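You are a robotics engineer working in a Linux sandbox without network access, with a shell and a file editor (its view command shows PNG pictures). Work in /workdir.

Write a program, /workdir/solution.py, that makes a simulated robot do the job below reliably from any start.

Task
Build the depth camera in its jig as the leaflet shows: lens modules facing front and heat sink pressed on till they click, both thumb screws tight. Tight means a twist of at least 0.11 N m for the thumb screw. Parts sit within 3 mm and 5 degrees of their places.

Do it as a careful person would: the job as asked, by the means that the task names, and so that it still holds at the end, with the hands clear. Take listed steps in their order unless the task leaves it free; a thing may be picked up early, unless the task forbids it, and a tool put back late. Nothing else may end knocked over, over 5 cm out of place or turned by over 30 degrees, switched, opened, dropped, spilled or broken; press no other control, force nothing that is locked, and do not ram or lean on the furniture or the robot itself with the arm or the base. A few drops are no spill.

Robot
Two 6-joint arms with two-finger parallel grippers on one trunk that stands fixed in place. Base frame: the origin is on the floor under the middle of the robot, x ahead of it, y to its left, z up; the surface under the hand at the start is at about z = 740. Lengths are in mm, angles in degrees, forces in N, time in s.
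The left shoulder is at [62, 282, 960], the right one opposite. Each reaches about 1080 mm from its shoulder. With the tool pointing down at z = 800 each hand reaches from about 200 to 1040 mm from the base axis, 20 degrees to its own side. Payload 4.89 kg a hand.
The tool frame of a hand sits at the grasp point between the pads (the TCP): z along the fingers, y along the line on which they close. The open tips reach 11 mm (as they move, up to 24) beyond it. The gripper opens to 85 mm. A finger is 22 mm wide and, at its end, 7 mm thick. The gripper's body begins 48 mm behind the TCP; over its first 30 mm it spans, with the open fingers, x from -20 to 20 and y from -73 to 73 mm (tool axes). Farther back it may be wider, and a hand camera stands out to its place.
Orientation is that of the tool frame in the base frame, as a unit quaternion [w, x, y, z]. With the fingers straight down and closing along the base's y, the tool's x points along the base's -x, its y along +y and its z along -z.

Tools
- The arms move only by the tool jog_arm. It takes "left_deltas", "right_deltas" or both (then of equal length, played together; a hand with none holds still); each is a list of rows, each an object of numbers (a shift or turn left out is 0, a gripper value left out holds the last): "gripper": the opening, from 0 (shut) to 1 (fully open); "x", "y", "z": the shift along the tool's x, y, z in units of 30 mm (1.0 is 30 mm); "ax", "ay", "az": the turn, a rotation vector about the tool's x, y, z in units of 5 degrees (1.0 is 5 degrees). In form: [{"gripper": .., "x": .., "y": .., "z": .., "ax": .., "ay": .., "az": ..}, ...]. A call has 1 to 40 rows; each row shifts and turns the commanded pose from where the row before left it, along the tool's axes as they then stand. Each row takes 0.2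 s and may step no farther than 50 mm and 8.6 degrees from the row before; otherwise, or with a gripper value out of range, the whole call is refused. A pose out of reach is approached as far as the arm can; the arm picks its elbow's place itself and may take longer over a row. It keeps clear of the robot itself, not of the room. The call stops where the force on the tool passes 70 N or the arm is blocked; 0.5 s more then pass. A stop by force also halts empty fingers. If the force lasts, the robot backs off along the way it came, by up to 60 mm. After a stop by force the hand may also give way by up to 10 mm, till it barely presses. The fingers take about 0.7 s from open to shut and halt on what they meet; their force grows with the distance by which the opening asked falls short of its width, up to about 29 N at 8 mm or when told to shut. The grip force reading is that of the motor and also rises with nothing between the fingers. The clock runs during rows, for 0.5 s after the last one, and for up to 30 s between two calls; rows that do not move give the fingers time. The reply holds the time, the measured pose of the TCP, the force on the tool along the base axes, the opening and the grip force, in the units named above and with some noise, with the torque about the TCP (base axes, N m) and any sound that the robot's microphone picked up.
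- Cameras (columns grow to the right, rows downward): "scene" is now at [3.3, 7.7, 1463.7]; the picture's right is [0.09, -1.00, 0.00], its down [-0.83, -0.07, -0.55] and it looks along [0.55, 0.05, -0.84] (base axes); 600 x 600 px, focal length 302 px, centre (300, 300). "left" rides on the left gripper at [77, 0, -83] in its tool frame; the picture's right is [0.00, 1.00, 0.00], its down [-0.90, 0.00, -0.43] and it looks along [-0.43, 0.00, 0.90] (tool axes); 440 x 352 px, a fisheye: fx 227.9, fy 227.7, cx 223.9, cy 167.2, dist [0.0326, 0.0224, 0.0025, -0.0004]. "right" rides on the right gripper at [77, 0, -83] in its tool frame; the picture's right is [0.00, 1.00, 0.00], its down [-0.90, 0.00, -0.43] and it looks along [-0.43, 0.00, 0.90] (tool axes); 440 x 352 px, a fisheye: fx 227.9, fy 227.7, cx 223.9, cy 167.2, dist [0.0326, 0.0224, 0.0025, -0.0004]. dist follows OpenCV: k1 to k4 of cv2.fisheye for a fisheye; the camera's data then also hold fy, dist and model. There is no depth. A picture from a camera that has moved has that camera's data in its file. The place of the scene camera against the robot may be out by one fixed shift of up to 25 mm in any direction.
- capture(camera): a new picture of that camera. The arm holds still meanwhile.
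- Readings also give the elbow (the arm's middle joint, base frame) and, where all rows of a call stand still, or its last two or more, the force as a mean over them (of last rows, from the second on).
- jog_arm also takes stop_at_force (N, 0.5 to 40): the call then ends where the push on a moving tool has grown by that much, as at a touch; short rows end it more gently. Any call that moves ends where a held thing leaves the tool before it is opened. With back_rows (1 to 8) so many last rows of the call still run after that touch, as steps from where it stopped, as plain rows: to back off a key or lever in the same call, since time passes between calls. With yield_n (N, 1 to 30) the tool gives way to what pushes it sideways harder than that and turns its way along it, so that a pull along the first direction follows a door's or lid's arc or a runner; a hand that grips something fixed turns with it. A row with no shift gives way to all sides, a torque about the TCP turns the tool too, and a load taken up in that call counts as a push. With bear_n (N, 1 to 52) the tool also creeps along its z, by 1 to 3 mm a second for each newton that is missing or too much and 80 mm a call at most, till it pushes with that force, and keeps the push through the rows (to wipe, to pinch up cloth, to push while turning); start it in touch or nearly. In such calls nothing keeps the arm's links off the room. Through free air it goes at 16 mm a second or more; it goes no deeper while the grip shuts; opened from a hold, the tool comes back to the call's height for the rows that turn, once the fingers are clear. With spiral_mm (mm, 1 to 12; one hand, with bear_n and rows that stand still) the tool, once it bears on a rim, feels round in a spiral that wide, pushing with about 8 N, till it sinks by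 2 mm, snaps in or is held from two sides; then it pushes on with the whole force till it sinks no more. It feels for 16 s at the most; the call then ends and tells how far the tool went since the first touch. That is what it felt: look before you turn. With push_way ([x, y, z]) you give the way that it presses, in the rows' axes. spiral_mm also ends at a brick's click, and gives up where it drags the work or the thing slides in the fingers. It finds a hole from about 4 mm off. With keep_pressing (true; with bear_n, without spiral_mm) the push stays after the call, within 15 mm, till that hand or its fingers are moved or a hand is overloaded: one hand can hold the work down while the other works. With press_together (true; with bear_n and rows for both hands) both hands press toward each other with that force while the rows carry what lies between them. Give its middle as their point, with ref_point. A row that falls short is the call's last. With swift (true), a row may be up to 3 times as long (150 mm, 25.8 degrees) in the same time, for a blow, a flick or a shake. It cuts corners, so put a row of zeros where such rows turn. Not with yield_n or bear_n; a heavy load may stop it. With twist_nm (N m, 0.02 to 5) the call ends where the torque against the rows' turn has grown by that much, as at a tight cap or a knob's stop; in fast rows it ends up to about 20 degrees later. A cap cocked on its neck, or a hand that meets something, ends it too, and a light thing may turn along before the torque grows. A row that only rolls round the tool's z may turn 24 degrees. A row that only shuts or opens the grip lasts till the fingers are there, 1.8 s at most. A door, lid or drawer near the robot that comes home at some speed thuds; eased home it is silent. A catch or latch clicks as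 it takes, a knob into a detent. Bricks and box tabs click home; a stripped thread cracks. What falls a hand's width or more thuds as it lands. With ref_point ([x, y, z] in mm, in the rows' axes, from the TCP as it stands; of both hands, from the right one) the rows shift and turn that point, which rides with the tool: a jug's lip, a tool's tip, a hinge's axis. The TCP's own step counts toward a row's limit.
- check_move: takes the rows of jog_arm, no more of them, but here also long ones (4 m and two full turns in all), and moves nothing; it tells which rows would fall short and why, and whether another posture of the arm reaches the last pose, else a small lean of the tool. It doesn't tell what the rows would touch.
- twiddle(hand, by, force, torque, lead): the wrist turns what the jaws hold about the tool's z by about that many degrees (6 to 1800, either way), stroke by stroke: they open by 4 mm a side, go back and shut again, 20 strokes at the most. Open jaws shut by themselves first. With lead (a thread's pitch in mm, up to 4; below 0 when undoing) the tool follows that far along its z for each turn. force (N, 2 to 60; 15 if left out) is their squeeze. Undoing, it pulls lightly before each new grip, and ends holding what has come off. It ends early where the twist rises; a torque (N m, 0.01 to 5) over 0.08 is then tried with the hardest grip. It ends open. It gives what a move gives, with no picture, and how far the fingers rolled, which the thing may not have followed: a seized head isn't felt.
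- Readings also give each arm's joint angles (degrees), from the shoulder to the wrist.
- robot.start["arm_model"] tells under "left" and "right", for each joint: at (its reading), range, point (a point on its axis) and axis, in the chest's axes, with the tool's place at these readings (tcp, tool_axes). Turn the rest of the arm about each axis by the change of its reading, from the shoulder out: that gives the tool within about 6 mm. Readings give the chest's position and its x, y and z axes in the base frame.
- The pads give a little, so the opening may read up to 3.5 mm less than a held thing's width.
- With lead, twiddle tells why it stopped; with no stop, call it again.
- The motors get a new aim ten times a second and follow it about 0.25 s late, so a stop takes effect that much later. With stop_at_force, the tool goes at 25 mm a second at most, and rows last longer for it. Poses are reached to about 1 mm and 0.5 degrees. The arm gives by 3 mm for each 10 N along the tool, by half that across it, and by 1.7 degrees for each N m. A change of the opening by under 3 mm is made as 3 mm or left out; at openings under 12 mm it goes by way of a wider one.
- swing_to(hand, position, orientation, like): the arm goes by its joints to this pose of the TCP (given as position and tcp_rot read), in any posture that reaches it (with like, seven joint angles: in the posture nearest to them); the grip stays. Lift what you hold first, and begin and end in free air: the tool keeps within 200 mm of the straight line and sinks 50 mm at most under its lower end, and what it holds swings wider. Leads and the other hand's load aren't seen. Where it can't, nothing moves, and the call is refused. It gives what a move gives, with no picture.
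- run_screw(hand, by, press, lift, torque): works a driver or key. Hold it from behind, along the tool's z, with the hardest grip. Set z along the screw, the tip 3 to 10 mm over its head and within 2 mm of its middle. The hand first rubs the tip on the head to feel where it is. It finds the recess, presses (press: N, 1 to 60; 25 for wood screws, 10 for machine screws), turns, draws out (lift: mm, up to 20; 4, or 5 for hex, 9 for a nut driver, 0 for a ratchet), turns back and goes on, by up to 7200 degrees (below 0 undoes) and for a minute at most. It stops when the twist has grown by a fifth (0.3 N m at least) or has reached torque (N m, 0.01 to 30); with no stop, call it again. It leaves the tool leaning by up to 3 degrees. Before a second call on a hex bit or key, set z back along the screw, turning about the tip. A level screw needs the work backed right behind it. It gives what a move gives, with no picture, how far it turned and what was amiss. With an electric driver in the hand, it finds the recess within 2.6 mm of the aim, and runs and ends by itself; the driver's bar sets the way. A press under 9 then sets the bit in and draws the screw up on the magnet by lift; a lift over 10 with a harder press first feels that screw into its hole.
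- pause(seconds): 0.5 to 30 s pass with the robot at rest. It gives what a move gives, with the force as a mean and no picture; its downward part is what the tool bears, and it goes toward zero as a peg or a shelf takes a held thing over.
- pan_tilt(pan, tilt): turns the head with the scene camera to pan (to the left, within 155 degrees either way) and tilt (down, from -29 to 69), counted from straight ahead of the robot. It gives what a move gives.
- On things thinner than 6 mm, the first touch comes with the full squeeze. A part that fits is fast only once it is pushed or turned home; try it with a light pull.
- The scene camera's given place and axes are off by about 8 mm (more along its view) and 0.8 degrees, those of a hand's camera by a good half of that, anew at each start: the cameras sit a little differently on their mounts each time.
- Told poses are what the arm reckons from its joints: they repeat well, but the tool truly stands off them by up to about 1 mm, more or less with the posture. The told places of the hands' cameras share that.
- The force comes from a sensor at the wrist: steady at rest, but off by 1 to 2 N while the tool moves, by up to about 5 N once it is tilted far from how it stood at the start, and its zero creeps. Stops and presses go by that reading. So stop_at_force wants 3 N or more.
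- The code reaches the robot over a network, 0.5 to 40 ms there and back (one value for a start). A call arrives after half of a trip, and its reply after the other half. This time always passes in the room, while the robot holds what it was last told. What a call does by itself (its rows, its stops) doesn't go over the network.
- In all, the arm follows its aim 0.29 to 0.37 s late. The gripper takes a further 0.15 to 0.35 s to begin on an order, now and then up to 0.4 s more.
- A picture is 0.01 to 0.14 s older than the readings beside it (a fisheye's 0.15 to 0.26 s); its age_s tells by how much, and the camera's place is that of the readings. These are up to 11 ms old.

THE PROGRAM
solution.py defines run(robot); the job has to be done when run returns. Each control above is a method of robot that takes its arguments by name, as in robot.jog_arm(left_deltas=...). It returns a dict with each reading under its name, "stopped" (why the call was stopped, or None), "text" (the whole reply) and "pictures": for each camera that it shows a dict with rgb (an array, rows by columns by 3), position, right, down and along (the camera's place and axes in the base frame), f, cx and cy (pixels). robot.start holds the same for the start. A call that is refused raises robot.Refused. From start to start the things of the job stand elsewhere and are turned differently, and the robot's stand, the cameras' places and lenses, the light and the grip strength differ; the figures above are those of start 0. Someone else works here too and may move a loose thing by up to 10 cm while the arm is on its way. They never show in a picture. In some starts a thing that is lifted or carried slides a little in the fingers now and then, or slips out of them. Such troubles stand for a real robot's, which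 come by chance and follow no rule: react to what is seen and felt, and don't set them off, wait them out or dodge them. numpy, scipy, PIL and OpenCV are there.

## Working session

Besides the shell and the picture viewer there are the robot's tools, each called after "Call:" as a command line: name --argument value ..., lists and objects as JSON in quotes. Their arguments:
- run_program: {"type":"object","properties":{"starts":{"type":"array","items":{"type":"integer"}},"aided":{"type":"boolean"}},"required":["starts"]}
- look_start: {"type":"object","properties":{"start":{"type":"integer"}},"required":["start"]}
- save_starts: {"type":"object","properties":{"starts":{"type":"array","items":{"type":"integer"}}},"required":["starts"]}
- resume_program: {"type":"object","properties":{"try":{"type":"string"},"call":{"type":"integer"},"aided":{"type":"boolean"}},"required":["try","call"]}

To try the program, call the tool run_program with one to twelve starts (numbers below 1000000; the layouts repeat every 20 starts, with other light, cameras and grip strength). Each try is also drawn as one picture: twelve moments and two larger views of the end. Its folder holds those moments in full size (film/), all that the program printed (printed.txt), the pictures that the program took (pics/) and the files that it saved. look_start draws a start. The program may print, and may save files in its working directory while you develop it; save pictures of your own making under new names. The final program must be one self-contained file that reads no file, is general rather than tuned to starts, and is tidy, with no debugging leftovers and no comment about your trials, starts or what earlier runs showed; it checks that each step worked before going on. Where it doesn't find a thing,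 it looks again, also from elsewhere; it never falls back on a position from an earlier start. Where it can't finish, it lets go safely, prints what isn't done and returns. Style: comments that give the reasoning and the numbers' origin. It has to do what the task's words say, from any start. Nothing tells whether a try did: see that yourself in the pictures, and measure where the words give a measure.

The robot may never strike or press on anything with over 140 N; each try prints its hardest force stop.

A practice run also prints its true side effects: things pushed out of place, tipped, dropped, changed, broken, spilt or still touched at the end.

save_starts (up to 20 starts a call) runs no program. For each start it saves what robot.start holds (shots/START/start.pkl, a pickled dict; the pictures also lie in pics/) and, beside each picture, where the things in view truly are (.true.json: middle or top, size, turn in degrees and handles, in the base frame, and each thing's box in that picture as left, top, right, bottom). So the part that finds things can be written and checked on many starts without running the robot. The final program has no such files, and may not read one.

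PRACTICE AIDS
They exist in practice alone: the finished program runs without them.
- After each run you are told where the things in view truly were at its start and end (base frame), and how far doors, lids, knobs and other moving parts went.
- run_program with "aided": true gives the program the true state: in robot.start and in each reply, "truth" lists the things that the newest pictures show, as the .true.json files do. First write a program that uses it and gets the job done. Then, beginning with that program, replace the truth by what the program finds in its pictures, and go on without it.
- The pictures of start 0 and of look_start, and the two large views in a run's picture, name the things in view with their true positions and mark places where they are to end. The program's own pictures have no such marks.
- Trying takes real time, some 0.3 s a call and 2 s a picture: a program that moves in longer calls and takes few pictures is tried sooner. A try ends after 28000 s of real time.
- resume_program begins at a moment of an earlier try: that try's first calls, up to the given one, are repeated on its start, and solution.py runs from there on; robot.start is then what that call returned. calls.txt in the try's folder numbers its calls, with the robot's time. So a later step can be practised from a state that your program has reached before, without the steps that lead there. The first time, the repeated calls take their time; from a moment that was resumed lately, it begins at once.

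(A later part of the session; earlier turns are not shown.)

Call:
run_program --starts '[100,101,102,103,104,105,106,107,108,109,110,111]'

```text
start 100: the program ran to its end; ended at 1122 s after 443 calls; force stops 0; side effects: none; picture: runs/023_start100/film.png
truly, at the start (base frame, mm): circuit board middle [773.0, 349.0, 751.0], turned -80.0 degrees; face plate middle [554.0, -164.0, 761.0], turned -93.0 degrees; camera cover middle [709.0, -136.0, 754.0], turned 173.0 degrees; lens module middle [558.0, 3.0, 749.0], turned 88.0 degrees; lens module middle [586.0, 354.0, 754.0], turned -96.0 degrees; lens module middle [578.0, 273.0, 754.0], turned -133.0 degrees; heat sink middle [689.0, 344.0, 754.0], turned -96.0 degrees; thumb screw middle [635.0, -251.0, 754.0], turned -33.0 degrees; thumb screw middle [674.0, -248.0, 756.0], turned 145.0 degrees; parts pad middle [627.0, -199.0, 750.0], turned -93.0 degrees; black plug middle [630.0, 509.0, 746.0], turned -90.0 degrees; treat box lid flap middle [660.0, -389.0, 741.0], turned to 0.0 degrees (shut 90.0, open 0.0); camera case middle [695.0, 30.0, 768.0], turned -90.0 degrees; black plug middle [630.0, 601.0, 746.0], turned -90.0 degrees; black lead middle [537.0, 555.0, 743.0]; green plug middle [630.0, 640.0, 746.0], turned -90.0 degrees
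truly, at the end (base frame, mm): circuit board middle [688.0, 30.0, 766.0], turned -90.0 degrees; face plate middle [639.0, 29.0, 770.0], turned -89.0 degrees; camera cover middle [695.0, 30.0, 793.0], turned -90.0 degrees; lens module middle [658.0, 60.0, 770.0], turned -90.0 degrees; lens module middle [658.0, 30.0, 770.0], turned -90.0 degrees; lens module middle [658.0, 0.0, 770.0], turned -90.0 degrees; heat sink middle [715.0, 30.0, 770.0], turned -90.0 degrees; thumb screw middle [743.0, 70.0, 792.0], turned 82.0 degrees; thumb screw middle [743.0, -10.0, 792.0], turned -46.0 degrees; treat box left lid wing middle [549.0, -487.0, 741.0], turned to 0.0 degrees (shut 90.0, open 0.0); black lead middle [537.0, 555.0, 743.0]; treat box left back ear middle [540.0, -596.0, 741.0], turned to 0.0 degrees (shut 90.0, open 0.0); black plug middle [630.0, 509.0, 746.0], turned -90.0 degrees; black plug middle [630.0, 601.0, 746.0], turned -90.0 degrees; treat box lid middle [660.0, -490.0, 741.0], turned to 0.0 degrees (shut 90.0, open 0.0); treat box lid flap middle [660.0, -389.0, 741.0], turned to 0.0 degrees (shut 90.0, open 0.0)
truly, parts that move: treat box lid flap turns from 90 (shut) to 0 (open) degrees: 0 at the start, 0 to 0 on the way, 0 at the end; treat box lid turns from 90 (shut) to 0 (open) degrees: 0 at the start, 0 to 0 on the way, 0 at the end; treat box right lid wing turns from 90 (shut) to 0 (open) degrees: 0 at the start, 0 to 0 on the way, 0 at the end; treat box left lid wing turns from 90 (shut) to 0 (open) degrees: 0 at the start, 0 to 0 on the way, 0 at the end; treat box left back ear turns from 90 (shut) to 0 (open) degrees: 0 at the start, 0 to 0 on the way, 0 at the end
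The yellow lens module: the left arm stopped: stopped in row 17 (left hand): the held thing left the tool; the commanded pose is now the measured one.
The left thumb screw: the right arm stopped: stopped in row 3 (right hand): the held thing left the tool; the commanded pose is now the measured one.

start 101: the program ran to its end; ended at 881 s after 348 calls; force stops 0; side effects: none; picture: runs/023_start101/film.png
truly, at the start (base frame, mm): circuit board middle [617.0, 172.0, 755.0], turned -169.0 degrees; face plate middle [523.0, -206.0, 761.0], turned -89.0 degrees; camera cover middle [487.0, -32.0, 753.0], turned 123.0 degrees; lens module middle [551.0, 162.0, 754.0], turned 10.0 degrees; lens module middle [534.0, 340.0, 754.0], turned -81.0 degrees; lens module middle [545.0, 276.0, 754.0], turned -81.0 degrees; heat sink middle [636.0, 357.0, 754.0], turned -81.0 degrees; thumb screw middle [599.0, -310.0, 763.0], turned 91.0 degrees; thumb screw middle [671.0, -332.0, 754.0], turned 31.0 degrees; parts pad middle [607.0, 286.0, 746.0], turned -81.0 degrees; parts pad middle [598.0, -235.0, 750.0], turned -89.0 degrees; treat box lid flap middle [610.0, -389.0, 741.0], turned to 0.0 degrees (shut 90.0, open 0.0); black plug middle [580.0, 509.0, 746.0], turned -90.0 degrees; camera case middle [645.0, 30.0, 768.0], turned -90.0 degrees; black lead middle [487.0, 555.0, 743.0]; treat box lid middle [610.0, -490.0, 741.0], turned to 0.0 degrees (shut 90.0, open 0.0)
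truly, at the end (base frame, mm): circuit board middle [638.0, 30.0, 766.0], turned -89.0 degrees; face plate middle [588.0, 29.0, 770.0], turned -90.0 degrees; camera cover middle [644.0, 30.0, 793.0], turned -89.0 degrees; lens module middle [607.0, 59.0, 770.0], turned -90.0 degrees; lens module middle [608.0, 29.0, 770.0], turned -89.0 degrees; lens module middle [608.0, -1.0, 770.0], turned -89.0 degrees; heat sink middle [664.0, 30.0, 770.0], turned -90.0 degrees; thumb screw middle [693.0, -10.0, 792.0], turned -144.0 degrees; thumb screw middle [693.0, 70.0, 792.0], turned -131.0 degrees; treat box left lid wing middle [499.0, -487.0, 741.0], turned to 0.0 degrees (shut 90.0, open 0.0); black lead middle [487.0, 555.0, 743.0]; treat box left back ear middle [490.0, -596.0, 741.0], turned to 0.0 degrees (shut 90.0, open 0.0); black plug middle [580.0, 509.0, 746.0], turned -90.0 degrees; treat box lid middle [610.0, -490.0, 741.0], turned to 0.0 degrees (shut 90.0, open 0.0); black plug middle [580.0, 601.0, 746.0], turned -90.0 degrees; treat box lid flap middle [610.0, -389.0, 741.0], turned to 0.0 degrees (shut 90.0, open 0.0)
truly, parts that move: treat box lid flap turns from 90 (shut) to 0 (open) degrees: 0 at the start, 0 to 0 on the way, 0 at the end; treat box lid turns from 90 (shut) to 0 (open) degrees: 0 at the start, 0 to 0 on the way, 0 at the end; treat box right lid wing turns from 90 (shut) to 0 (open) degrees: 0 at the start, 0 to 0 on the way, 0 at the end; treat box left lid wing turns from 90 (shut) to 0 (open) degrees: 0 at the start, 0 to 0 on the way, 0 at the end; treat box left back ear turns from 90 (shut) to 0 (open) degrees: 0 at the start, 0 to 0 on the way, 0 at the end; treat box back wall turns from 90 (shut) to 0 (open) degrees: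 -0 at the start, -0 to -0 on the way, -0 at the end; treat box right back ear turns from 90 (shut) to 0 (open) degrees: 0 at the start, 0 to 0 on the way, 0 at the end

start 102: the program ran to its end; ended at 856 s after 321 calls; force stops 0; side effects: none; picture: runs/023_start102/film.png
truly, at the start (base frame, mm): circuit board middle [642.0, 176.0, 761.0], turned 53.0 degrees; face plate middle [586.0, -233.0, 761.0], turned -96.0 degrees; camera cover middle [721.0, -201.0, 755.0], turned -80.0 degrees; lens module middle [540.0, 153.0, 754.0], turned -98.0 degrees; lens module middle [573.0, 298.0, 754.0], turned -2.0 degrees; lens module middle [549.0, 217.0, 754.0], turned -98.0 degrees; heat sink middle [659.0, 268.0, 754.0], turned -98.0 degrees; thumb screw middle [661.0, -344.0, 763.0], turned 38.0 degrees; thumb screw middle [729.0, -332.0, 756.0], turned -98.0 degrees; parts pad middle [658.0, -271.0, 750.0], turned -96.0 degrees; parts pad middle [611.0, 209.0, 746.0], turned -98.0 degrees; black plug middle [630.0, 459.0, 746.0], turned -90.0 degrees; camera case middle [695.0, -20.0, 768.0], turned -90.0 degrees; black lead middle [537.0, 505.0, 743.0]; black plug middle [630.0, 551.0, 746.0], turned -90.0 degrees; treat box lid flap middle [660.0, -439.0, 741.0], turned to 0.0 degrees (shut 90.0, open 0.0)
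truly, at the end (base frame, mm): circuit board middle [687.0, -20.0, 766.0], turned -90.0 degrees; face plate middle [639.0, -21.0, 770.0], turned -90.0 degrees; camera cover middle [694.0, -20.0, 793.0], turned -89.0 degrees; lens module middle [658.0, 10.0, 770.0], turned -90.0 degrees; lens module middle [658.0, -20.0, 770.0], turned -90.0 degrees; lens module middle [658.0, -50.0, 770.0], turned -90.0 degrees; heat sink middle [714.0, -20.0, 770.0], turned -90.0 degrees; thumb screw middle [743.0, -60.0, 792.0], turned 164.0 degrees; thumb screw middle [743.0, 20.0, 792.0], turned 16.0 degrees; black lead middle [537.0, 505.0, 743.0]; treat box left lid wing middle [549.0, -537.0, 741.0], turned to 0.0 degrees (shut 90.0, open 0.0); treat box left back ear middle [540.0, -646.0, 741.0], turned to 0.0 degrees (shut 90.0, open 0.0); black plug middle [630.0, 459.0, 746.0], turned -90.0 degrees; black plug middle [630.0, 551.0, 746.0], turned -90.0 degrees; green plug middle [630.0, 590.0, 746.0], turned -90.0 degrees; treat box lid flap middle [660.0, -439.0, 741.0], turned to 0.0 degrees (shut 90.0, open 0.0)
truly, parts that move: treat box lid flap turns from 90 (shut) to 0 (open) degrees: 0 at the start, 0 to 0 on the way, 0 at the end; treat box lid turns from 90 (shut) to 0 (open) degrees: 0 at the start, 0 to 0 on the way, 0 at the end; treat box right lid wing turns from 90 (shut) to 0 (open) degrees: 0 at the start, 0 to 0 on the way, 0 at the end; treat box left lid wing turns from 90 (shut) to 0 (open) degrees: 0 at the start, 0 to 0 on the way, 0 at the end; treat box left back ear turns from 90 (shut) to 0 (open) degrees: 0 at the start, 0 to 0 on the way, 0 at the end; treat box back wall turns from 90 (shut) to 0 (open) degrees: -0 at the start, -0 to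 -0 on the way, -0 at the end

start 103: the program ran to its end; ended at 928 s after 369 calls; force stops 0; side effects: none; picture: runs/023_start103/film.png
truly, at the start (base frame, mm): circuit board middle [594.0, 150.0, 760.0], turned -171.0 degrees; face plate middle [415.0, -259.0, 761.0], turned -88.0 degrees; camera cover middle [510.0, -225.0, 755.0], turned -52.0 degrees; lens module middle [433.0, 139.0, 754.0], turned 130.0 degrees; lens module middle [481.0, 305.0, 754.0], turned -107.0 degrees; lens module middle [462.0, 243.0, 754.0], turned -107.0 degrees; heat sink middle [560.0, 269.0, 754.0], turned 99.0 degrees; thumb screw middle [494.0, -361.0, 763.0], turned 92.0 degrees; thumb screw middle [541.0, -340.0, 756.0], turned -92.0 degrees; parts pad middle [522.0, 225.0, 746.0], turned -107.0 degrees; black plug middle [480.0, 459.0, 746.0], turned -90.0 degrees; camera case middle [545.0, -20.0, 768.0], turned -90.0 degrees; parts pad middle [491.0, -286.0, 750.0], turned -88.0 degrees; black plug middle [480.0, 551.0, 746.0], turned -90.0 degrees; camera leaflet middle [811.0, -59.0, 873.0], turned -91.0 degrees; green plug middle [480.0, 590.0, 746.0], turned -90.0 degrees
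truly, at the end (base frame, mm): circuit board middle [537.0, -21.0, 766.0], turned -90.0 degrees; face plate middle [488.0, -21.0, 770.0], turned -89.0 degrees; camera cover middle [544.0, -20.0, 793.0], turned -90.0 degrees; lens module middle [507.0, 9.0, 770.0], turned -89.0 degrees; lens module middle [507.0, -21.0, 770.0], turned -90.0 degrees; lens module middle [507.0, -51.0, 770.0], turned -90.0 degrees; heat sink middle [564.0, -21.0, 770.0], turned 90.0 degrees; thumb screw middle [593.0, -60.0, 792.0], turned -127.0 degrees; thumb screw middle [593.0, 20.0, 792.0], turned 116.0 degrees; black lead middle [387.0, 505.0, 743.0]; black plug middle [480.0, 459.0, 746.0], turned -90.0 degrees; treat box left lid wing middle [399.0, -537.0, 741.0], turned to 0.0 degrees (shut 90.0, open 0.0); black plug middle [480.0, 551.0, 746.0], turned -90.0 degrees; treat box lid flap middle [510.0, -439.0, 741.0], turned to 0.0 degrees (shut 90.0, open 0.0); treat box lid middle [510.0, -540.0, 741.0], turned to 0.0 degrees (shut 90.0, open 0.0); green plug middle [480.0, 590.0, 746.0], turned -90.0 degrees
truly, parts that move: treat box lid flap turns from 90 (shut) to 0 (open) degrees: 0 at the start, 0 to 0 on the way, 0 at the end; treat box lid turns from 90 (shut) to 0 (open) degrees: 0 at the start, 0 to 0 on the way, 0 at the end; treat box left lid wing turns from 90 (shut) to 0 (open) degrees: 0 at the start, 0 to 0 on the way, 0 at the end; treat box left back ear turns from 90 (shut) to 0 (open) degrees: 0 at the start, 0 to 0 on the way, 0 at the end; treat box back wall turns from 90 (shut) to 0 (open) degrees: -0 at the start, -0 to -0 on the way, -0 at the end; treat box right lid wing turns from 90 (shut) to 0 (open) degrees: 0 at the start, 0 to 0 on the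 way, 0 at the end

start 104: the program ran to its end; ended at 956 s after 371 calls; force stops 0; side effects: none; picture: runs/023_start104/film.png
truly, at the start (base frame, mm): circuit board middle [750.0, 469.0, 751.0], turned -114.0 degrees; face plate middle [604.0, -177.0, 761.0], turned -96.0 degrees; camera cover middle [721.0, -138.0, 755.0], turned -80.0 degrees; lens module middle [601.0, 288.0, 754.0], turned -81.0 degrees; lens module middle [612.0, 388.0, 754.0], turned -97.0 degrees; lens module middle [605.0, 324.0, 754.0], turned -97.0 degrees; heat sink middle [733.0, 375.0, 754.0], turned -154.0 degrees; thumb screw middle [667.0, -289.0, 763.0], turned 84.0 degrees; thumb screw middle [731.0, -346.0, 754.0], turned 63.0 degrees; parts pad middle [667.0, 316.0, 746.0], turned -97.0 degrees; black plug middle [630.0, 509.0, 746.0], turned -90.0 degrees; camera case middle [695.0, 30.0, 768.0], turned -90.0 degrees; parts pad middle [675.0, -214.0, 750.0], turned -96.0 degrees; black plug middle [630.0, 601.0, 746.0], turned -90.0 degrees; black lead middle [537.0, 555.0, 743.0]; green plug middle [630.0, 640.0, 746.0], turned -90.0 degrees
truly, at the end (base frame, mm): circuit board middle [687.0, 29.0, 766.0], turned -90.0 degrees; face plate middle [638.0, 29.0, 770.0], turned -90.0 degrees; camera cover middle [694.0, 30.0, 793.0], turned -89.0 degrees; lens module middle [657.0, 59.0, 770.0], turned -90.0 degrees; lens module middle [658.0, 29.0, 770.0], turned -90.0 degrees; lens module middle [658.0, -1.0, 770.0], turned -90.0 degrees; heat sink middle [714.0, 30.0, 770.0], turned -89.0 degrees; thumb screw middle [743.0, 70.0, 792.0], turned -136.0 degrees; treat box left lid wing middle [549.0, -487.0, 741.0], turned to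 0.0 degrees (shut 90.0, open 0.0); black lead middle [537.0, 555.0, 743.0]; treat box left back ear middle [540.0, -596.0, 741.0], turned to 0.0 degrees (shut 90.0, open 0.0); black plug middle [630.0, 509.0, 746.0], turned -90.0 degrees; black plug middle [630.0, 601.0, 746.0], turned -90.0 degrees; treat box lid middle [660.0, -490.0, 741.0], turned to 0.0 degrees (shut 90.0, open 0.0); treat box left side middle [539.0, -707.0, 741.0], turned to 0.0 degrees (shut 90.0, open 0.0); treat box lid flap middle [660.0, -389.0, 741.0], turned to 0.0 degrees (shut 90.0, open 0.0)
truly, parts that move: treat box lid flap turns from 90 (shut) to 0 (open) degrees: 0 at the start, 0 to 0 on the way, 0 at the end; treat box lid turns from 90 (shut) to 0 (open) degrees: 0 at the start, 0 to 0 on the way, 0 at the end; treat box right lid wing turns from 90 (shut) to 0 (open) degrees: 0 at the start, 0 to 0 on the way, 0 at the end; treat box left lid wing turns from 90 (shut) to 0 (open) degrees: 0 at the start, 0 to 0 on the way, 0 at the end; treat box left back ear turns from 90 (shut) to 0 (open) degrees: 0 at the start, 0 to 0 on the way, 0 at the end; treat box left side turns from 90 (shut) to 0 (open) degrees: 0 at the start, 0 to 0 on the way, 0 at the end; treat box back wall turns from 90 (shut) to 0 (open) degrees: -0 at the start, -0 to -0 on the way, -0 at the end; treat box right back ear turns from 90 (shut) to 0 (open) degrees: 0 at the start, 0 to 0 on the way, 0 at the end

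start 105: the program ran to its end; ended at 1000 s after 384 calls; force stops 0; side effects: none; picture: runs/023_start105/film.png
truly, at the start (base frame, mm): circuit board middle [414.0, 105.0, 753.0], turned -153.0 degrees; face plate middle [395.0, -147.0, 761.0], turned -89.0 degrees; camera cover middle [535.0, -94.0, 754.0], turned 170.0 degrees; lens module middle [393.0, 252.0, 749.0], turned 1.0 degrees; lens module middle [453.0, 437.0, 754.0], turned -108.0 degrees; lens module middle [428.0, 393.0, 754.0], turned -4.0 degrees; heat sink middle [551.0, 405.0, 754.0], turned -108.0 degrees; thumb screw middle [492.0, -208.0, 756.0], turned -165.0 degrees; thumb screw middle [532.0, -250.0, 763.0], turned 91.0 degrees; parts pad middle [492.0, 356.0, 746.0], turned -108.0 degrees; camera case middle [545.0, 80.0, 768.0], turned -90.0 degrees; parts pad middle [470.0, -176.0, 750.0], turned -89.0 degrees; camera leaflet middle [789.0, 163.0, 873.0], turned -97.0 degrees; black plug middle [480.0, 559.0, 746.0], turned -90.0 degrees; treat box lid flap middle [510.0, -339.0, 741.0], turned to 0.0 degrees (shut 90.0, open 0.0); black lead middle [387.0, 605.0, 743.0]
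truly, at the end (base frame, mm): circuit board middle [537.0, 80.0, 766.0], turned -90.0 degrees; face plate middle [489.0, 80.0, 770.0], turned -90.0 degrees; camera cover middle [545.0, 80.0, 793.0], turned -90.0 degrees; lens module middle [508.0, 110.0, 770.0], turned -90.0 degrees; lens module middle [508.0, 80.0, 770.0], turned -90.0 degrees; lens module middle [507.0, 50.0, 770.0], turned -90.0 degrees; heat sink middle [564.0, 80.0, 770.0], turned -90.0 degrees; thumb screw middle [593.0, 40.0, 792.0], turned -18.0 degrees; thumb screw middle [593.0, 120.0, 792.0], turned -117.0 degrees; treat box left lid wing middle [399.0, -437.0, 741.0], turned to 0.0 degrees (shut 90.0, open 0.0); treat box left back ear middle [390.0, -546.0, 741.0], turned to 0.0 degrees (shut 90.0, open 0.0); black plug middle [480.0, 559.0, 746.0], turned -90.0 degrees; treat box lid middle [510.0, -440.0, 741.0], turned to 0.0 degrees (shut 90.0, open 0.0); treat box back wall middle [510.0, -546.0, 741.0], turned to -0.0 degrees (shut 90.0, open 0.0); black lead middle [387.0, 605.0, 743.0]; parts pad middle [492.0, 356.0, 746.0], turned -108.0 degrees
truly, parts that move: treat box lid flap turns from 90 (shut) to 0 (open) degrees: 0 at the start, 0 to 0 on the way, 0 at the end; treat box lid turns from 90 (shut) to 0 (open) degrees: 0 at the start, 0 to 0 on the way, 0 at the end; treat box right lid wing turns from 90 (shut) to 0 (open) degrees: 0 at the start, 0 to 0 on the way, 0 at the end; treat box left lid wing turns from 90 (shut) to 0 (open) degrees: 0 at the start, 0 to 0 on the way, 0 at the end; treat box left back ear turns from 90 (shut) to 0 (open) degrees: 0 at the start, 0 to 0 on the way, 0 at the end; treat box back wall turns from 90 (shut) to 0 (open) degrees: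 -0 at the start, -0 to -0 on the way, -0 at the end

start 106: the program ran to its end; ended at 890 s after 341 calls; force stops 0; side effects: none; picture: runs/023_start106/film.png
truly, at the start (base frame, mm): circuit board middle [459.0, 175.0, 753.0], turned -63.0 degrees; face plate middle [451.0, -81.0, 761.0], turned -95.0 degrees; camera cover middle [606.0, -52.0, 754.0], turned -19.0 degrees; lens module middle [510.0, 325.0, 754.0], turned -95.0 degrees; lens module middle [521.0, 455.0, 754.0], turned -95.0 degrees; lens module middle [515.0, 390.0, 754.0], turned -95.0 degrees; heat sink middle [623.0, 446.0, 754.0], turned -95.0 degrees; thumb screw middle [517.0, -192.0, 763.0], turned 85.0 degrees; thumb screw middle [576.0, -197.0, 763.0], turned 85.0 degrees; parts pad middle [523.0, -117.0, 750.0], turned -95.0 degrees; camera case middle [595.0, 130.0, 768.0], turned -90.0 degrees; black plug middle [530.0, 609.0, 746.0], turned -90.0 degrees; parts pad middle [578.0, 385.0, 746.0], turned -95.0 degrees; black lead middle [437.0, 655.0, 743.0]; camera leaflet middle [824.0, 98.0, 873.0], turned -93.0 degrees; black plug middle [530.0, 701.0, 746.0], turned -90.0 degrees
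truly, at the end (base frame, mm): circuit board middle [587.0, 129.0, 766.0], turned -90.0 degrees; face plate middle [538.0, 129.0, 770.0], turned -90.0 degrees; camera cover middle [595.0, 130.0, 793.0], turned -90.0 degrees; lens module middle [557.0, 159.0, 770.0], turned -90.0 degrees; lens module middle [557.0, 129.0, 770.0], turned -90.0 degrees; lens module middle [557.0, 99.0, 770.0], turned -90.0 degrees; heat sink middle [614.0, 129.0, 770.0], turned -90.0 degrees; thumb screw middle [643.0, 90.0, 792.0], turned -150.0 degrees; thumb screw middle [643.0, 170.0, 792.0], turned -134.0 degrees; treat box left back ear middle [440.0, -496.0, 741.0], turned to 0.0 degrees (shut 90.0, open 0.0); treat box left lid wing middle [449.0, -387.0, 741.0], turned to 0.0 degrees (shut 90.0, open 0.0); treat box left side middle [439.0, -607.0, 741.0], turned to 0.0 degrees (shut 90.0, open 0.0); treat box back wall middle [560.0, -496.0, 741.0], turned to -0.0 degrees (shut 90.0, open 0.0); black plug middle [530.0, 609.0, 746.0], turned -90.0 degrees; treat box lid middle [560.0, -390.0, 741.0], turned to 0.0 degrees (shut 90.0, open 0.0); black lead middle [437.0, 655.0, 743.0]
truly, parts that move: treat box lid flap turns from 90 (shut) to 0 (open) degrees: 0 at the start, 0 to 0 on the way, 0 at the end; treat box lid turns from 90 (shut) to 0 (open) degrees: 0 at the start, 0 to 0 on the way, 0 at the end; treat box right lid wing turns from 90 (shut) to 0 (open) degrees: 0 at the start, 0 to 0 on the way, 0 at the end; treat box left back ear turns from 90 (shut) to 0 (open) degrees: 0 at the start, 0 to 0 on the way, 0 at the end; treat box left lid wing turns from 90 (shut) to 0 (open) degrees: 0 at the start, 0 to 0 on the way, 0 at the end; treat box left side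 turns from 90 (shut) to 0 (open) degrees: 0 at the start, 0 to 0 on the way, 0 at the end; treat box back wall turns from 90 (shut) to 0 (open) degrees: -0 at the start, -0 to -0 on the way, -0 at the end
The cover: the right arm stopped: stopped in row 5 (right hand): the held thing left the tool; the commanded pose is now the measured one.

start 107: the program ran to its end; ended at 998 s after 410 calls; force stops 0; side effects: none; picture: runs/023_start107/film.png
truly, at the start (base frame, mm): circuit board middle [521.0, 80.0, 748.0], turned -52.0 degrees; face plate middle [621.0, -153.0, 761.0], turned -93.0 degrees; camera cover middle [724.0, -159.0, 755.0], turned -93.0 degrees; lens module middle [616.0, 242.0, 754.0], turned -52.0 degrees; lens module middle [535.0, 344.0, 754.0], turned -52.0 degrees; lens module middle [576.0, 293.0, 754.0], turned -52.0 degrees; heat sink middle [616.0, 408.0, 754.0], turned -52.0 degrees; thumb screw middle [711.0, -256.0, 756.0], turned 10.0 degrees; thumb screw middle [750.0, -266.0, 763.0], turned 87.0 degrees; parts pad middle [625.0, 332.0, 746.0], turned -52.0 degrees; parts pad middle [694.0, -187.0, 750.0], turned -93.0 degrees; black plug middle [630.0, 559.0, 746.0], turned -90.0 degrees; treat box lid flap middle [660.0, -339.0, 741.0], turned to 0.0 degrees (shut 90.0, open 0.0); black lead middle [537.0, 605.0, 743.0]; black plug middle [630.0, 651.0, 746.0], turned -90.0 degrees; green plug middle [630.0, 690.0, 746.0], turned -90.0 degrees
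truly, at the end (base frame, mm): circuit board middle [687.0, 79.0, 766.0], turned -89.0 degrees; face plate middle [638.0, 79.0, 770.0], turned -90.0 degrees; camera cover middle [694.0, 80.0, 793.0], turned -90.0 degrees; lens module middle [657.0, 108.0, 770.0], turned -89.0 degrees; lens module middle [658.0, 78.0, 770.0], turned -89.0 degrees; lens module middle [658.0, 48.0, 770.0], turned -89.0 degrees; heat sink middle [714.0, 79.0, 770.0], turned -89.0 degrees; thumb screw middle [743.0, 120.0, 792.0], turned 143.0 degrees; thumb screw middle [743.0, 40.0, 792.0], turned -128.0 degrees; treat box left lid wing middle [549.0, -437.0, 741.0], turned to 0.0 degrees (shut 90.0, open 0.0); treat box left back ear middle [540.0, -546.0, 741.0], turned to 0.0 degrees (shut 90.0, open 0.0); black lead middle [537.0, 605.0, 743.0]; treat box left side middle [539.0, -657.0, 741.0], turned to 0.0 degrees (shut 90.0, open 0.0); black plug middle [630.0, 559.0, 746.0], turned -90.0 degrees; treat box lid middle [660.0, -440.0, 741.0], turned to 0.0 degrees (shut 90.0, open 0.0); treat box back wall middle [660.0, -546.0, 741.0], turned to -0.0 degrees (shut 90.0, open 0.0)
truly, parts that move: treat box lid flap turns from 90 (shut) to 0 (open) degrees: 0 at the start, 0 to 0 on the way, 0 at the end; treat box lid turns from 90 (shut) to 0 (open) degrees: 0 at the start, 0 to 0 on the way, 0 at the end; treat box right lid wing turns from 90 (shut) to 0 (open) degrees: 0 at the start, 0 to 0 on the way, 0 at the end; treat box left lid wing turns from 90 (shut) to 0 (open) degrees: 0 at the start, 0 to 0 on the way, 0 at the end; treat box left back ear turns from 90 (shut) to 0 (open) degrees: 0 at the start, 0 to 0 on the way, 0 at the end; treat box left side turns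 from 90 (shut) to 0 (open) degrees: 0 at the start, 0 to 0 on the way, 0 at the end; treat box back wall turns from 90 (shut) to 0 (open) degrees: -0 at the start, -0 to -0 on the way, -0 at the end; treat box right back ear turns from 90 (shut) to 0 (open) degrees: 0 at the start, 0 to 0 on the way, 0 at the end
The yellow lens module: the left arm stopped: stopped in row 12 (left hand): the held thing left the tool; the commanded pose is now the measured one.
The cover: the right arm stopped: stopped in row 9 (right hand): the held thing left the tool; the commanded pose is now the measured one.

start 108: the program ran to its end; ended at 871 s after 332 calls; force stops 0; side effects: none; picture: runs/023_start108/film.png
truly, at the start (base frame, mm): circuit board middle [720.0, 304.0, 755.0], turned -26.0 degrees; face plate middle [489.0, -108.0, 761.0], turned -78.0 degrees; camera cover middle [639.0, -59.0, 755.0], turned 166.0 degrees; lens module middle [564.0, 217.0, 752.0], turned -2.0 degrees; lens module middle [557.0, 485.0, 754.0], turned -92.0 degrees; lens module middle [555.0, 420.0, 754.0], turned -92.0 degrees; heat sink middle [659.0, 482.0, 754.0], turned -92.0 degrees; thumb screw middle [583.0, -196.0, 763.0], turned 102.0 degrees; thumb screw middle [642.0, -184.0, 763.0], turned 102.0 degrees; parts pad middle [568.0, -122.0, 750.0], turned -78.0 degrees; parts pad middle [618.0, 418.0, 746.0], turned -92.0 degrees; treat box lid flap middle [610.0, -289.0, 741.0], turned to 0.0 degrees (shut 90.0, open 0.0); camera case middle [645.0, 130.0, 768.0], turned -90.0 degrees; black plug middle [580.0, 609.0, 746.0], turned -90.0 degrees; black lead middle [487.0, 655.0, 743.0]; treat box left lid wing middle [499.0, -387.0, 741.0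], turned to 0.0 degrees (shut 90.0, open 0.0)
truly, at the end (base frame, mm): circuit board middle [638.0, 130.0, 766.0], turned -89.0 degrees; face plate middle [588.0, 129.0, 770.0], turned -89.0 degrees; camera cover middle [645.0, 130.0, 793.0], turned -90.0 degrees; lens module middle [608.0, 160.0, 770.0], turned -89.0 degrees; lens module middle [608.0, 130.0, 770.0], turned -90.0 degrees; lens module middle [608.0, 100.0, 770.0], turned -90.0 degrees; heat sink middle [665.0, 131.0, 770.0], turned -90.0 degrees; thumb screw middle [693.0, 90.0, 792.0], turned -141.0 degrees; thumb screw middle [693.0, 170.0, 792.0], turned -137.0 degrees; treat box left back ear middle [490.0, -496.0, 741.0], turned to 0.0 degrees (shut 90.0, open 0.0); treat box left lid wing middle [499.0, -387.0, 741.0], turned to 0.0 degrees (shut 90.0, open 0.0); treat box left side middle [489.0, -607.0, 741.0], turned to 0.0 degrees (shut 90.0, open 0.0); black lead middle [487.0, 655.0, 743.0]; treat box back wall middle [610.0, -496.0, 741.0], turned to -0.0 degrees (shut 90.0, open 0.0); black plug middle [580.0, 609.0, 746.0], turned -90.0 degrees; parts pad middle [618.0, 418.0, 746.0], turned -92.0 degrees
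truly, parts that move: treat box lid flap turns from 90 (shut) to 0 (open) degrees: 0 at the start, 0 to 0 on the way, 0 at the end; treat box left lid wing turns from 90 (shut) to 0 (open) degrees: 0 at the start, 0 to 0 on the way, 0 at the end; treat box lid turns from 90 (shut) to 0 (open) degrees: 0 at the start, 0 to 0 on the way, 0 at the end; treat box right lid wing turns from 90 (shut) to 0 (open) degrees: 0 at the start, 0 to 0 on the way, 0 at the end; treat box left back ear turns from 90 (shut) to 0 (open) degrees: 0 at the start, 0 to 0 on the way, 0 at the end; treat box left side turns from 90 (shut) to 0 (open) degrees: 0 at the start, 0 to 0 on the way, 0 at the end; treat box back wall turns from 90 (shut) to 0 (open) degrees: -0 at the start, -0 to -0 on the way, -0 at the end

start 109: the program ran to its end; ended at 891 s after 347 calls; force stops 0; side effects: none; picture: runs/023_start109/film.png
truly, at the start (base frame, mm): circuit board middle [708.0, 425.0, 751.0], turned 89.0 degrees; face plate middle [555.0, -186.0, 761.0], turned -94.0 degrees; camera cover middle [701.0, -187.0, 755.0], turned 153.0 degrees; lens module middle [607.0, 129.0, 749.0], turned 175.0 degrees; lens module middle [597.0, 339.0, 754.0], turned -87.0 degrees; lens module middle [600.0, 274.0, 754.0], turned -87.0 degrees; heat sink middle [699.0, 344.0, 754.0], turned -87.0 degrees; thumb screw middle [640.0, -275.0, 754.0], turned -33.0 degrees; thumb screw middle [683.0, -299.0, 763.0], turned 86.0 degrees; black plug middle [680.0, 509.0, 746.0], turned -90.0 degrees; parts pad middle [628.0, -221.0, 750.0], turned -94.0 degrees; black lead middle [587.0, 555.0, 743.0]; parts pad middle [663.0, 277.0, 746.0], turned -87.0 degrees; black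 plug middle [680.0, 601.0, 746.0], turned -90.0 degrees; green plug middle [680.0, 640.0, 746.0], turned -90.0 degrees; treat box lid flap middle [710.0, -389.0, 741.0], turned to 0.0 degrees (shut 90.0, open 0.0)
truly, at the end (base frame, mm): circuit board middle [738.0, 31.0, 766.0], turned -90.0 degrees; face plate middle [689.0, 30.0, 770.0], turned -90.0 degrees; camera cover middle [745.0, 30.0, 793.0], turned -90.0 degrees; lens module middle [708.0, 60.0, 770.0], turned -90.0 degrees; lens module middle [708.0, 30.0, 770.0], turned -90.0 degrees; lens module middle [709.0, 0.0, 770.0], turned -90.0 degrees; heat sink middle [765.0, 31.0, 770.0], turned -90.0 degrees; thumb screw middle [793.0, 70.0, 792.0], turned -123.0 degrees; black lead middle [587.0, 555.0, 743.0]; treat box left lid wing middle [599.0, -487.0, 741.0], turned to 0.0 degrees (shut 90.0, open 0.0); treat box left back ear middle [590.0, -596.0, 741.0], turned to 0.0 degrees (shut 90.0, open 0.0); black plug middle [680.0, 509.0, 746.0], turned -90.0 degrees; black plug middle [680.0, 601.0, 746.0], turned -90.0 degrees; treat box left side middle [589.0, -707.0, 741.0], turned to 0.0 degrees (shut 90.0, open 0.0); treat box lid middle [710.0, -490.0, 741.0], turned to 0.0 degrees (shut 90.0, open 0.0); green plug middle [680.0, 640.0, 746.0], turned -90.0 degrees
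truly, parts that move: treat box lid flap turns from 90 (shut) to 0 (open) degrees: 0 at the start, 0 to 0 on the way, 0 at the end; treat box lid turns from 90 (shut) to 0 (open) degrees: 0 at the start, 0 to 0 on the way, 0 at the end; treat box right lid wing turns from 90 (shut) to 0 (open) degrees: 0 at the start, 0 to 0 on the way, 0 at the end; treat box left lid wing turns from 90 (shut) to 0 (open) degrees: 0 at the start, 0 to 0 on the way, 0 at the end; treat box left back ear turns from 90 (shut) to 0 (open) degrees: 0 at the start, 0 to 0 on the way, 0 at the end; treat box left side turns from 90 (shut) to 0 (open) degrees: 0 at the start, 0 to 0 on the way, 0 at the end; treat box back wall turns from 90 (shut) to 0 (open) degrees: -0 at the start, -0 to -0 on the way, -0 at the end

start 110: the program ran to its end; ended at 913 s after 351 calls; force stops 0; side effects: none; picture: runs/023_start110/film.png
truly, at the start (base frame, mm): circuit board middle [557.0, 337.0, 751.0], turned -68.0 degrees; face plate middle [601.0, -259.0, 761.0], turned -89.0 degrees; camera cover middle [748.0, -242.0, 755.0], turned 10.0 degrees; lens module middle [657.0, 164.0, 754.0], turned -156.0 degrees; lens module middle [631.0, 286.0, 754.0], turned -103.0 degrees; lens module middle [653.0, 209.0, 754.0], turned 139.0 degrees; heat sink middle [716.0, 319.0, 754.0], turned -70.0 degrees; thumb screw middle [678.0, -362.0, 763.0], turned 91.0 degrees; thumb screw middle [738.0, -361.0, 763.0], turned 91.0 degrees; parts pad middle [677.0, -287.0, 750.0], turned -89.0 degrees; treat box lid flap middle [710.0, -439.0, 741.0], turned to 0.0 degrees (shut 90.0, open 0.0); black lead middle [587.0, 505.0, 743.0]; black plug middle [680.0, 459.0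, 746.0], turned -90.0 degrees; parts pad middle [701.0, 244.0, 746.0], turned -70.0 degrees; treat box left lid wing middle [600.0, -537.0, 741.0], turned to 0.0 degrees (shut 90.0, open 0.0); treat box lid middle [710.0, -540.0, 741.0], turned to 0.0 degrees (shut 90.0, open 0.0)
truly, at the end (base frame, mm): circuit board middle [737.0, -20.0, 766.0], turned -89.0 degrees; face plate middle [688.0, -20.0, 770.0], turned -90.0 degrees; camera cover middle [745.0, -19.0, 793.0], turned -90.0 degrees; lens module middle [707.0, 10.0, 770.0], turned -89.0 degrees; lens module middle [707.0, -20.0, 770.0], turned -89.0 degrees; lens module middle [708.0, -50.0, 770.0], turned -90.0 degrees; heat sink middle [764.0, -19.0, 770.0], turned -90.0 degrees; thumb screw middle [793.0, 21.0, 792.0], turned -139.0 degrees; black lead middle [587.0, 505.0, 743.0]; treat box left lid wing middle [600.0, -537.0, 741.0], turned to 0.0 degrees (shut 90.0, open 0.0); treat box left back ear middle [590.0, -646.0, 741.0], turned to 0.0 degrees (shut 90.0, open 0.0); black plug middle [680.0, 459.0, 746.0], turned -90.0 degrees; black plug middle [680.0, 551.0, 746.0], turned -90.0 degrees; green plug middle [679.0, 590.0, 746.0], turned -90.0 degrees; treat box lid flap middle [710.0, -439.0, 741.0], turned to 0.0 degrees (shut 90.0, open 0.0); treat box lid middle [710.0, -540.0, 741.0], turned to 0.0 degrees (shut 90.0, open 0.0)
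truly, parts that move: treat box lid flap turns from 90 (shut) to 0 (open) degrees: 0 at the start, 0 to 0 on the way, 0 at the end; treat box left lid wing turns from 90 (shut) to 0 (open) degrees: 0 at the start, 0 to 0 on the way, 0 at the end; treat box lid turns from 90 (shut) to 0 (open) degrees: 0 at the start, 0 to 0 on the way, 0 at the end; treat box right lid wing turns from 90 (shut) to 0 (open) degrees: 0 at the start, 0 to 0 on the way, 0 at the end; treat box left back ear turns from 90 (shut) to 0 (open) degrees: 0 at the start, 0 to 0 on the way, 0 at the end; treat box back wall turns from 90 (shut) to 0 (open) degrees: -0 at the start, -0 to -0 on the way, -0 at the end; treat box right back ear turns from 90 (shut) to 0 (open) degrees: 0 at the start, 0 to 0 on the way, 0 at the end
The yellow lens module: it is no longer where it was.

start 111: the program ran to its end; ended at 880 s after 345 calls; force stops 0; side effects: none; picture: runs/023_start111/film.png
truly, at the start (base frame, mm): circuit board middle [762.0, 361.0, 751.0], turned 170.0 degrees; face plate middle [529.0, -174.0, 761.0], turned -98.0 degrees; camera cover middle [688.0, -126.0, 754.0], turned 83.0 degrees; lens module middle [563.0, 148.0, 749.0], turned -94.0 degrees; lens module middle [571.0, 383.0, 754.0], turned -96.0 degrees; lens module middle [564.0, 318.0, 754.0], turned -96.0 degrees; heat sink middle [673.0, 373.0, 754.0], turned -96.0 degrees; thumb screw middle [588.0, -288.0, 763.0], turned 82.0 degrees; thumb screw middle [630.0, -289.0, 756.0], turned -155.0 degrees; camera case middle [645.0, 30.0, 768.0], turned -90.0 degrees; parts pad middle [599.0, -214.0, 750.0], turned -98.0 degrees; black plug middle [580.0, 509.0, 746.0], turned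 -90.0 degrees; parts pad middle [627.0, 312.0, 746.0], turned -96.0 degrees; black plug middle [580.0, 601.0, 746.0], turned -90.0 degrees; camera leaflet middle [903.0, -6.0, 873.0], turned -91.0 degrees; black lead middle [487.0, 555.0, 743.0]
truly, at the end (base frame, mm): circuit board middle [637.0, 30.0, 766.0], turned -90.0 degrees; face plate middle [589.0, 29.0, 770.0], turned -90.0 degrees; camera cover middle [645.0, 30.0, 793.0], turned -90.0 degrees; lens module middle [607.0, 60.0, 770.0], turned -89.0 degrees; lens module middle [607.0, 30.0, 770.0], turned -90.0 degrees; lens module middle [607.0, 0.0, 770.0], turned -90.0 degrees; heat sink middle [664.0, 30.0, 770.0], turned -90.0 degrees; thumb screw middle [693.0, -10.0, 792.0], turned -144.0 degrees; thumb screw middle [693.0, 70.0, 792.0], turned 18.0 degrees; treat box left lid wing middle [499.0, -487.0, 741.0], turned to 0.0 degrees (shut 90.0, open 0.0); black lead middle [487.0, 555.0, 743.0]; treat box left back ear middle [490.0, -596.0, 741.0], turned to 0.0 degrees (shut 90.0, open 0.0); black plug middle [580.0, 509.0, 746.0], turned -90.0 degrees; treat box lid middle [610.0, -490.0, 741.0], turned to 0.0 degrees (shut 90.0, open 0.0); black plug middle [580.0, 601.0, 746.0], turned -90.0 degrees; treat box lid flap middle [610.0, -389.0, 741.0], turned to 0.0 degrees (shut 90.0, open 0.0)
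truly, parts that move: treat box lid flap turns from 90 (shut) to 0 (open) degrees: 0 at the start, 0 to 0 on the way, 0 at the end; treat box lid turns from 90 (shut) to 0 (open) degrees: 0 at the start, 0 to 0 on the way, 0 at the end; treat box right lid wing turns from 90 (shut) to 0 (open) degrees: 0 at the start, 0 to 0 on the way, 0 at the end; treat box left lid wing turns from 90 (shut) to 0 (open) degrees: 0 at the start, 0 to 0 on the way, 0 at the end; treat box left back ear turns from 90 (shut) to 0 (open) degrees: 0 at the start, 0 to 0 on the way, 0 at the end; treat box back wall turns from 90 (shut) to 0 (open) degrees: -0 at the start, -0 to -0 on the way, -0 at the end
```

```bash
cd /workdir; for r in runs/023_*; do echo $r $(grep -c "is fitted" $r/dev.txt) $(grep -c "torque asked for \[" $r/dev.txt) $(grep "confirm.*screw" $r/dev.txt | sed -E 's/.*beside ([^ ]+) above ([^ ]+).*/\1,\2/') clicks $(grep -c ">>.*\(click\|snap\)" $r/dev.txt) thuds $(grep -c ">>.*thud" $r/dev.txt) crack $(grep -c ">>.*crack" $r/dev.txt); done; grep -h ">>" runs/023_*/dev.txt | sed -E 's/^[0-9]+ +>> [0-9.]+ //; s/-?[0-9.]+/N/g' | sort | uniq -c | sort -rn | head -20 | cut -c1-220; ls runs/023_start104/film | tail -4
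```

```text
runs/023_start100 9 2 0.5,0.4 0.7,0.3 clicks 4 thuds 0 crack 0
runs/023_start101 9 2 0.5,-0.1 0.5,0.3 clicks 4 thuds 0 crack 0
runs/023_start102 9 2 0.6,0.0 0.4,-0.1 clicks 4 thuds 0 crack 0
runs/023_start103 9 2 0.9,0.0 1.2,0.1 clicks 4 thuds 0 crack 0
runs/023_start104 9 2 0.6,-0.2 0.5,0.2 clicks 4 thuds 0 crack 0
runs/023_start105 9 2 0.4,0.0 0.7,0.2 clicks 4 thuds 0 crack 0
runs/023_start106 9 2 0.3,0.3 0.6,0.1 clicks 4 thuds 0 crack 0
runs/023_start107 9 2 0.5,0.5 0.3,0.3 clicks 4 thuds 0 crack 0
runs/023_start108 9 2 0.6,0.2 0.5,0.5 clicks 4 thuds 0 crack 0
runs/023_start109 9 2 0.6,0.5 0.3,0.5 clicks 4 thuds 0 crack 0
runs/023_start110 9 2 0.3,-0.1 0.9,-0.1 clicks 4 thuds 0 crack 0
runs/023_start111 9 2 0.5,0.5 0.6,-0.0 clicks 4 thuds 0 crack 0
     72 fingers rolled: N
     48 heard: snap
     24 stopped: the twist at the wrist rose to the torque asked for
08_400s.png
09_501s.png
10_721s.png
11_956s.png
```

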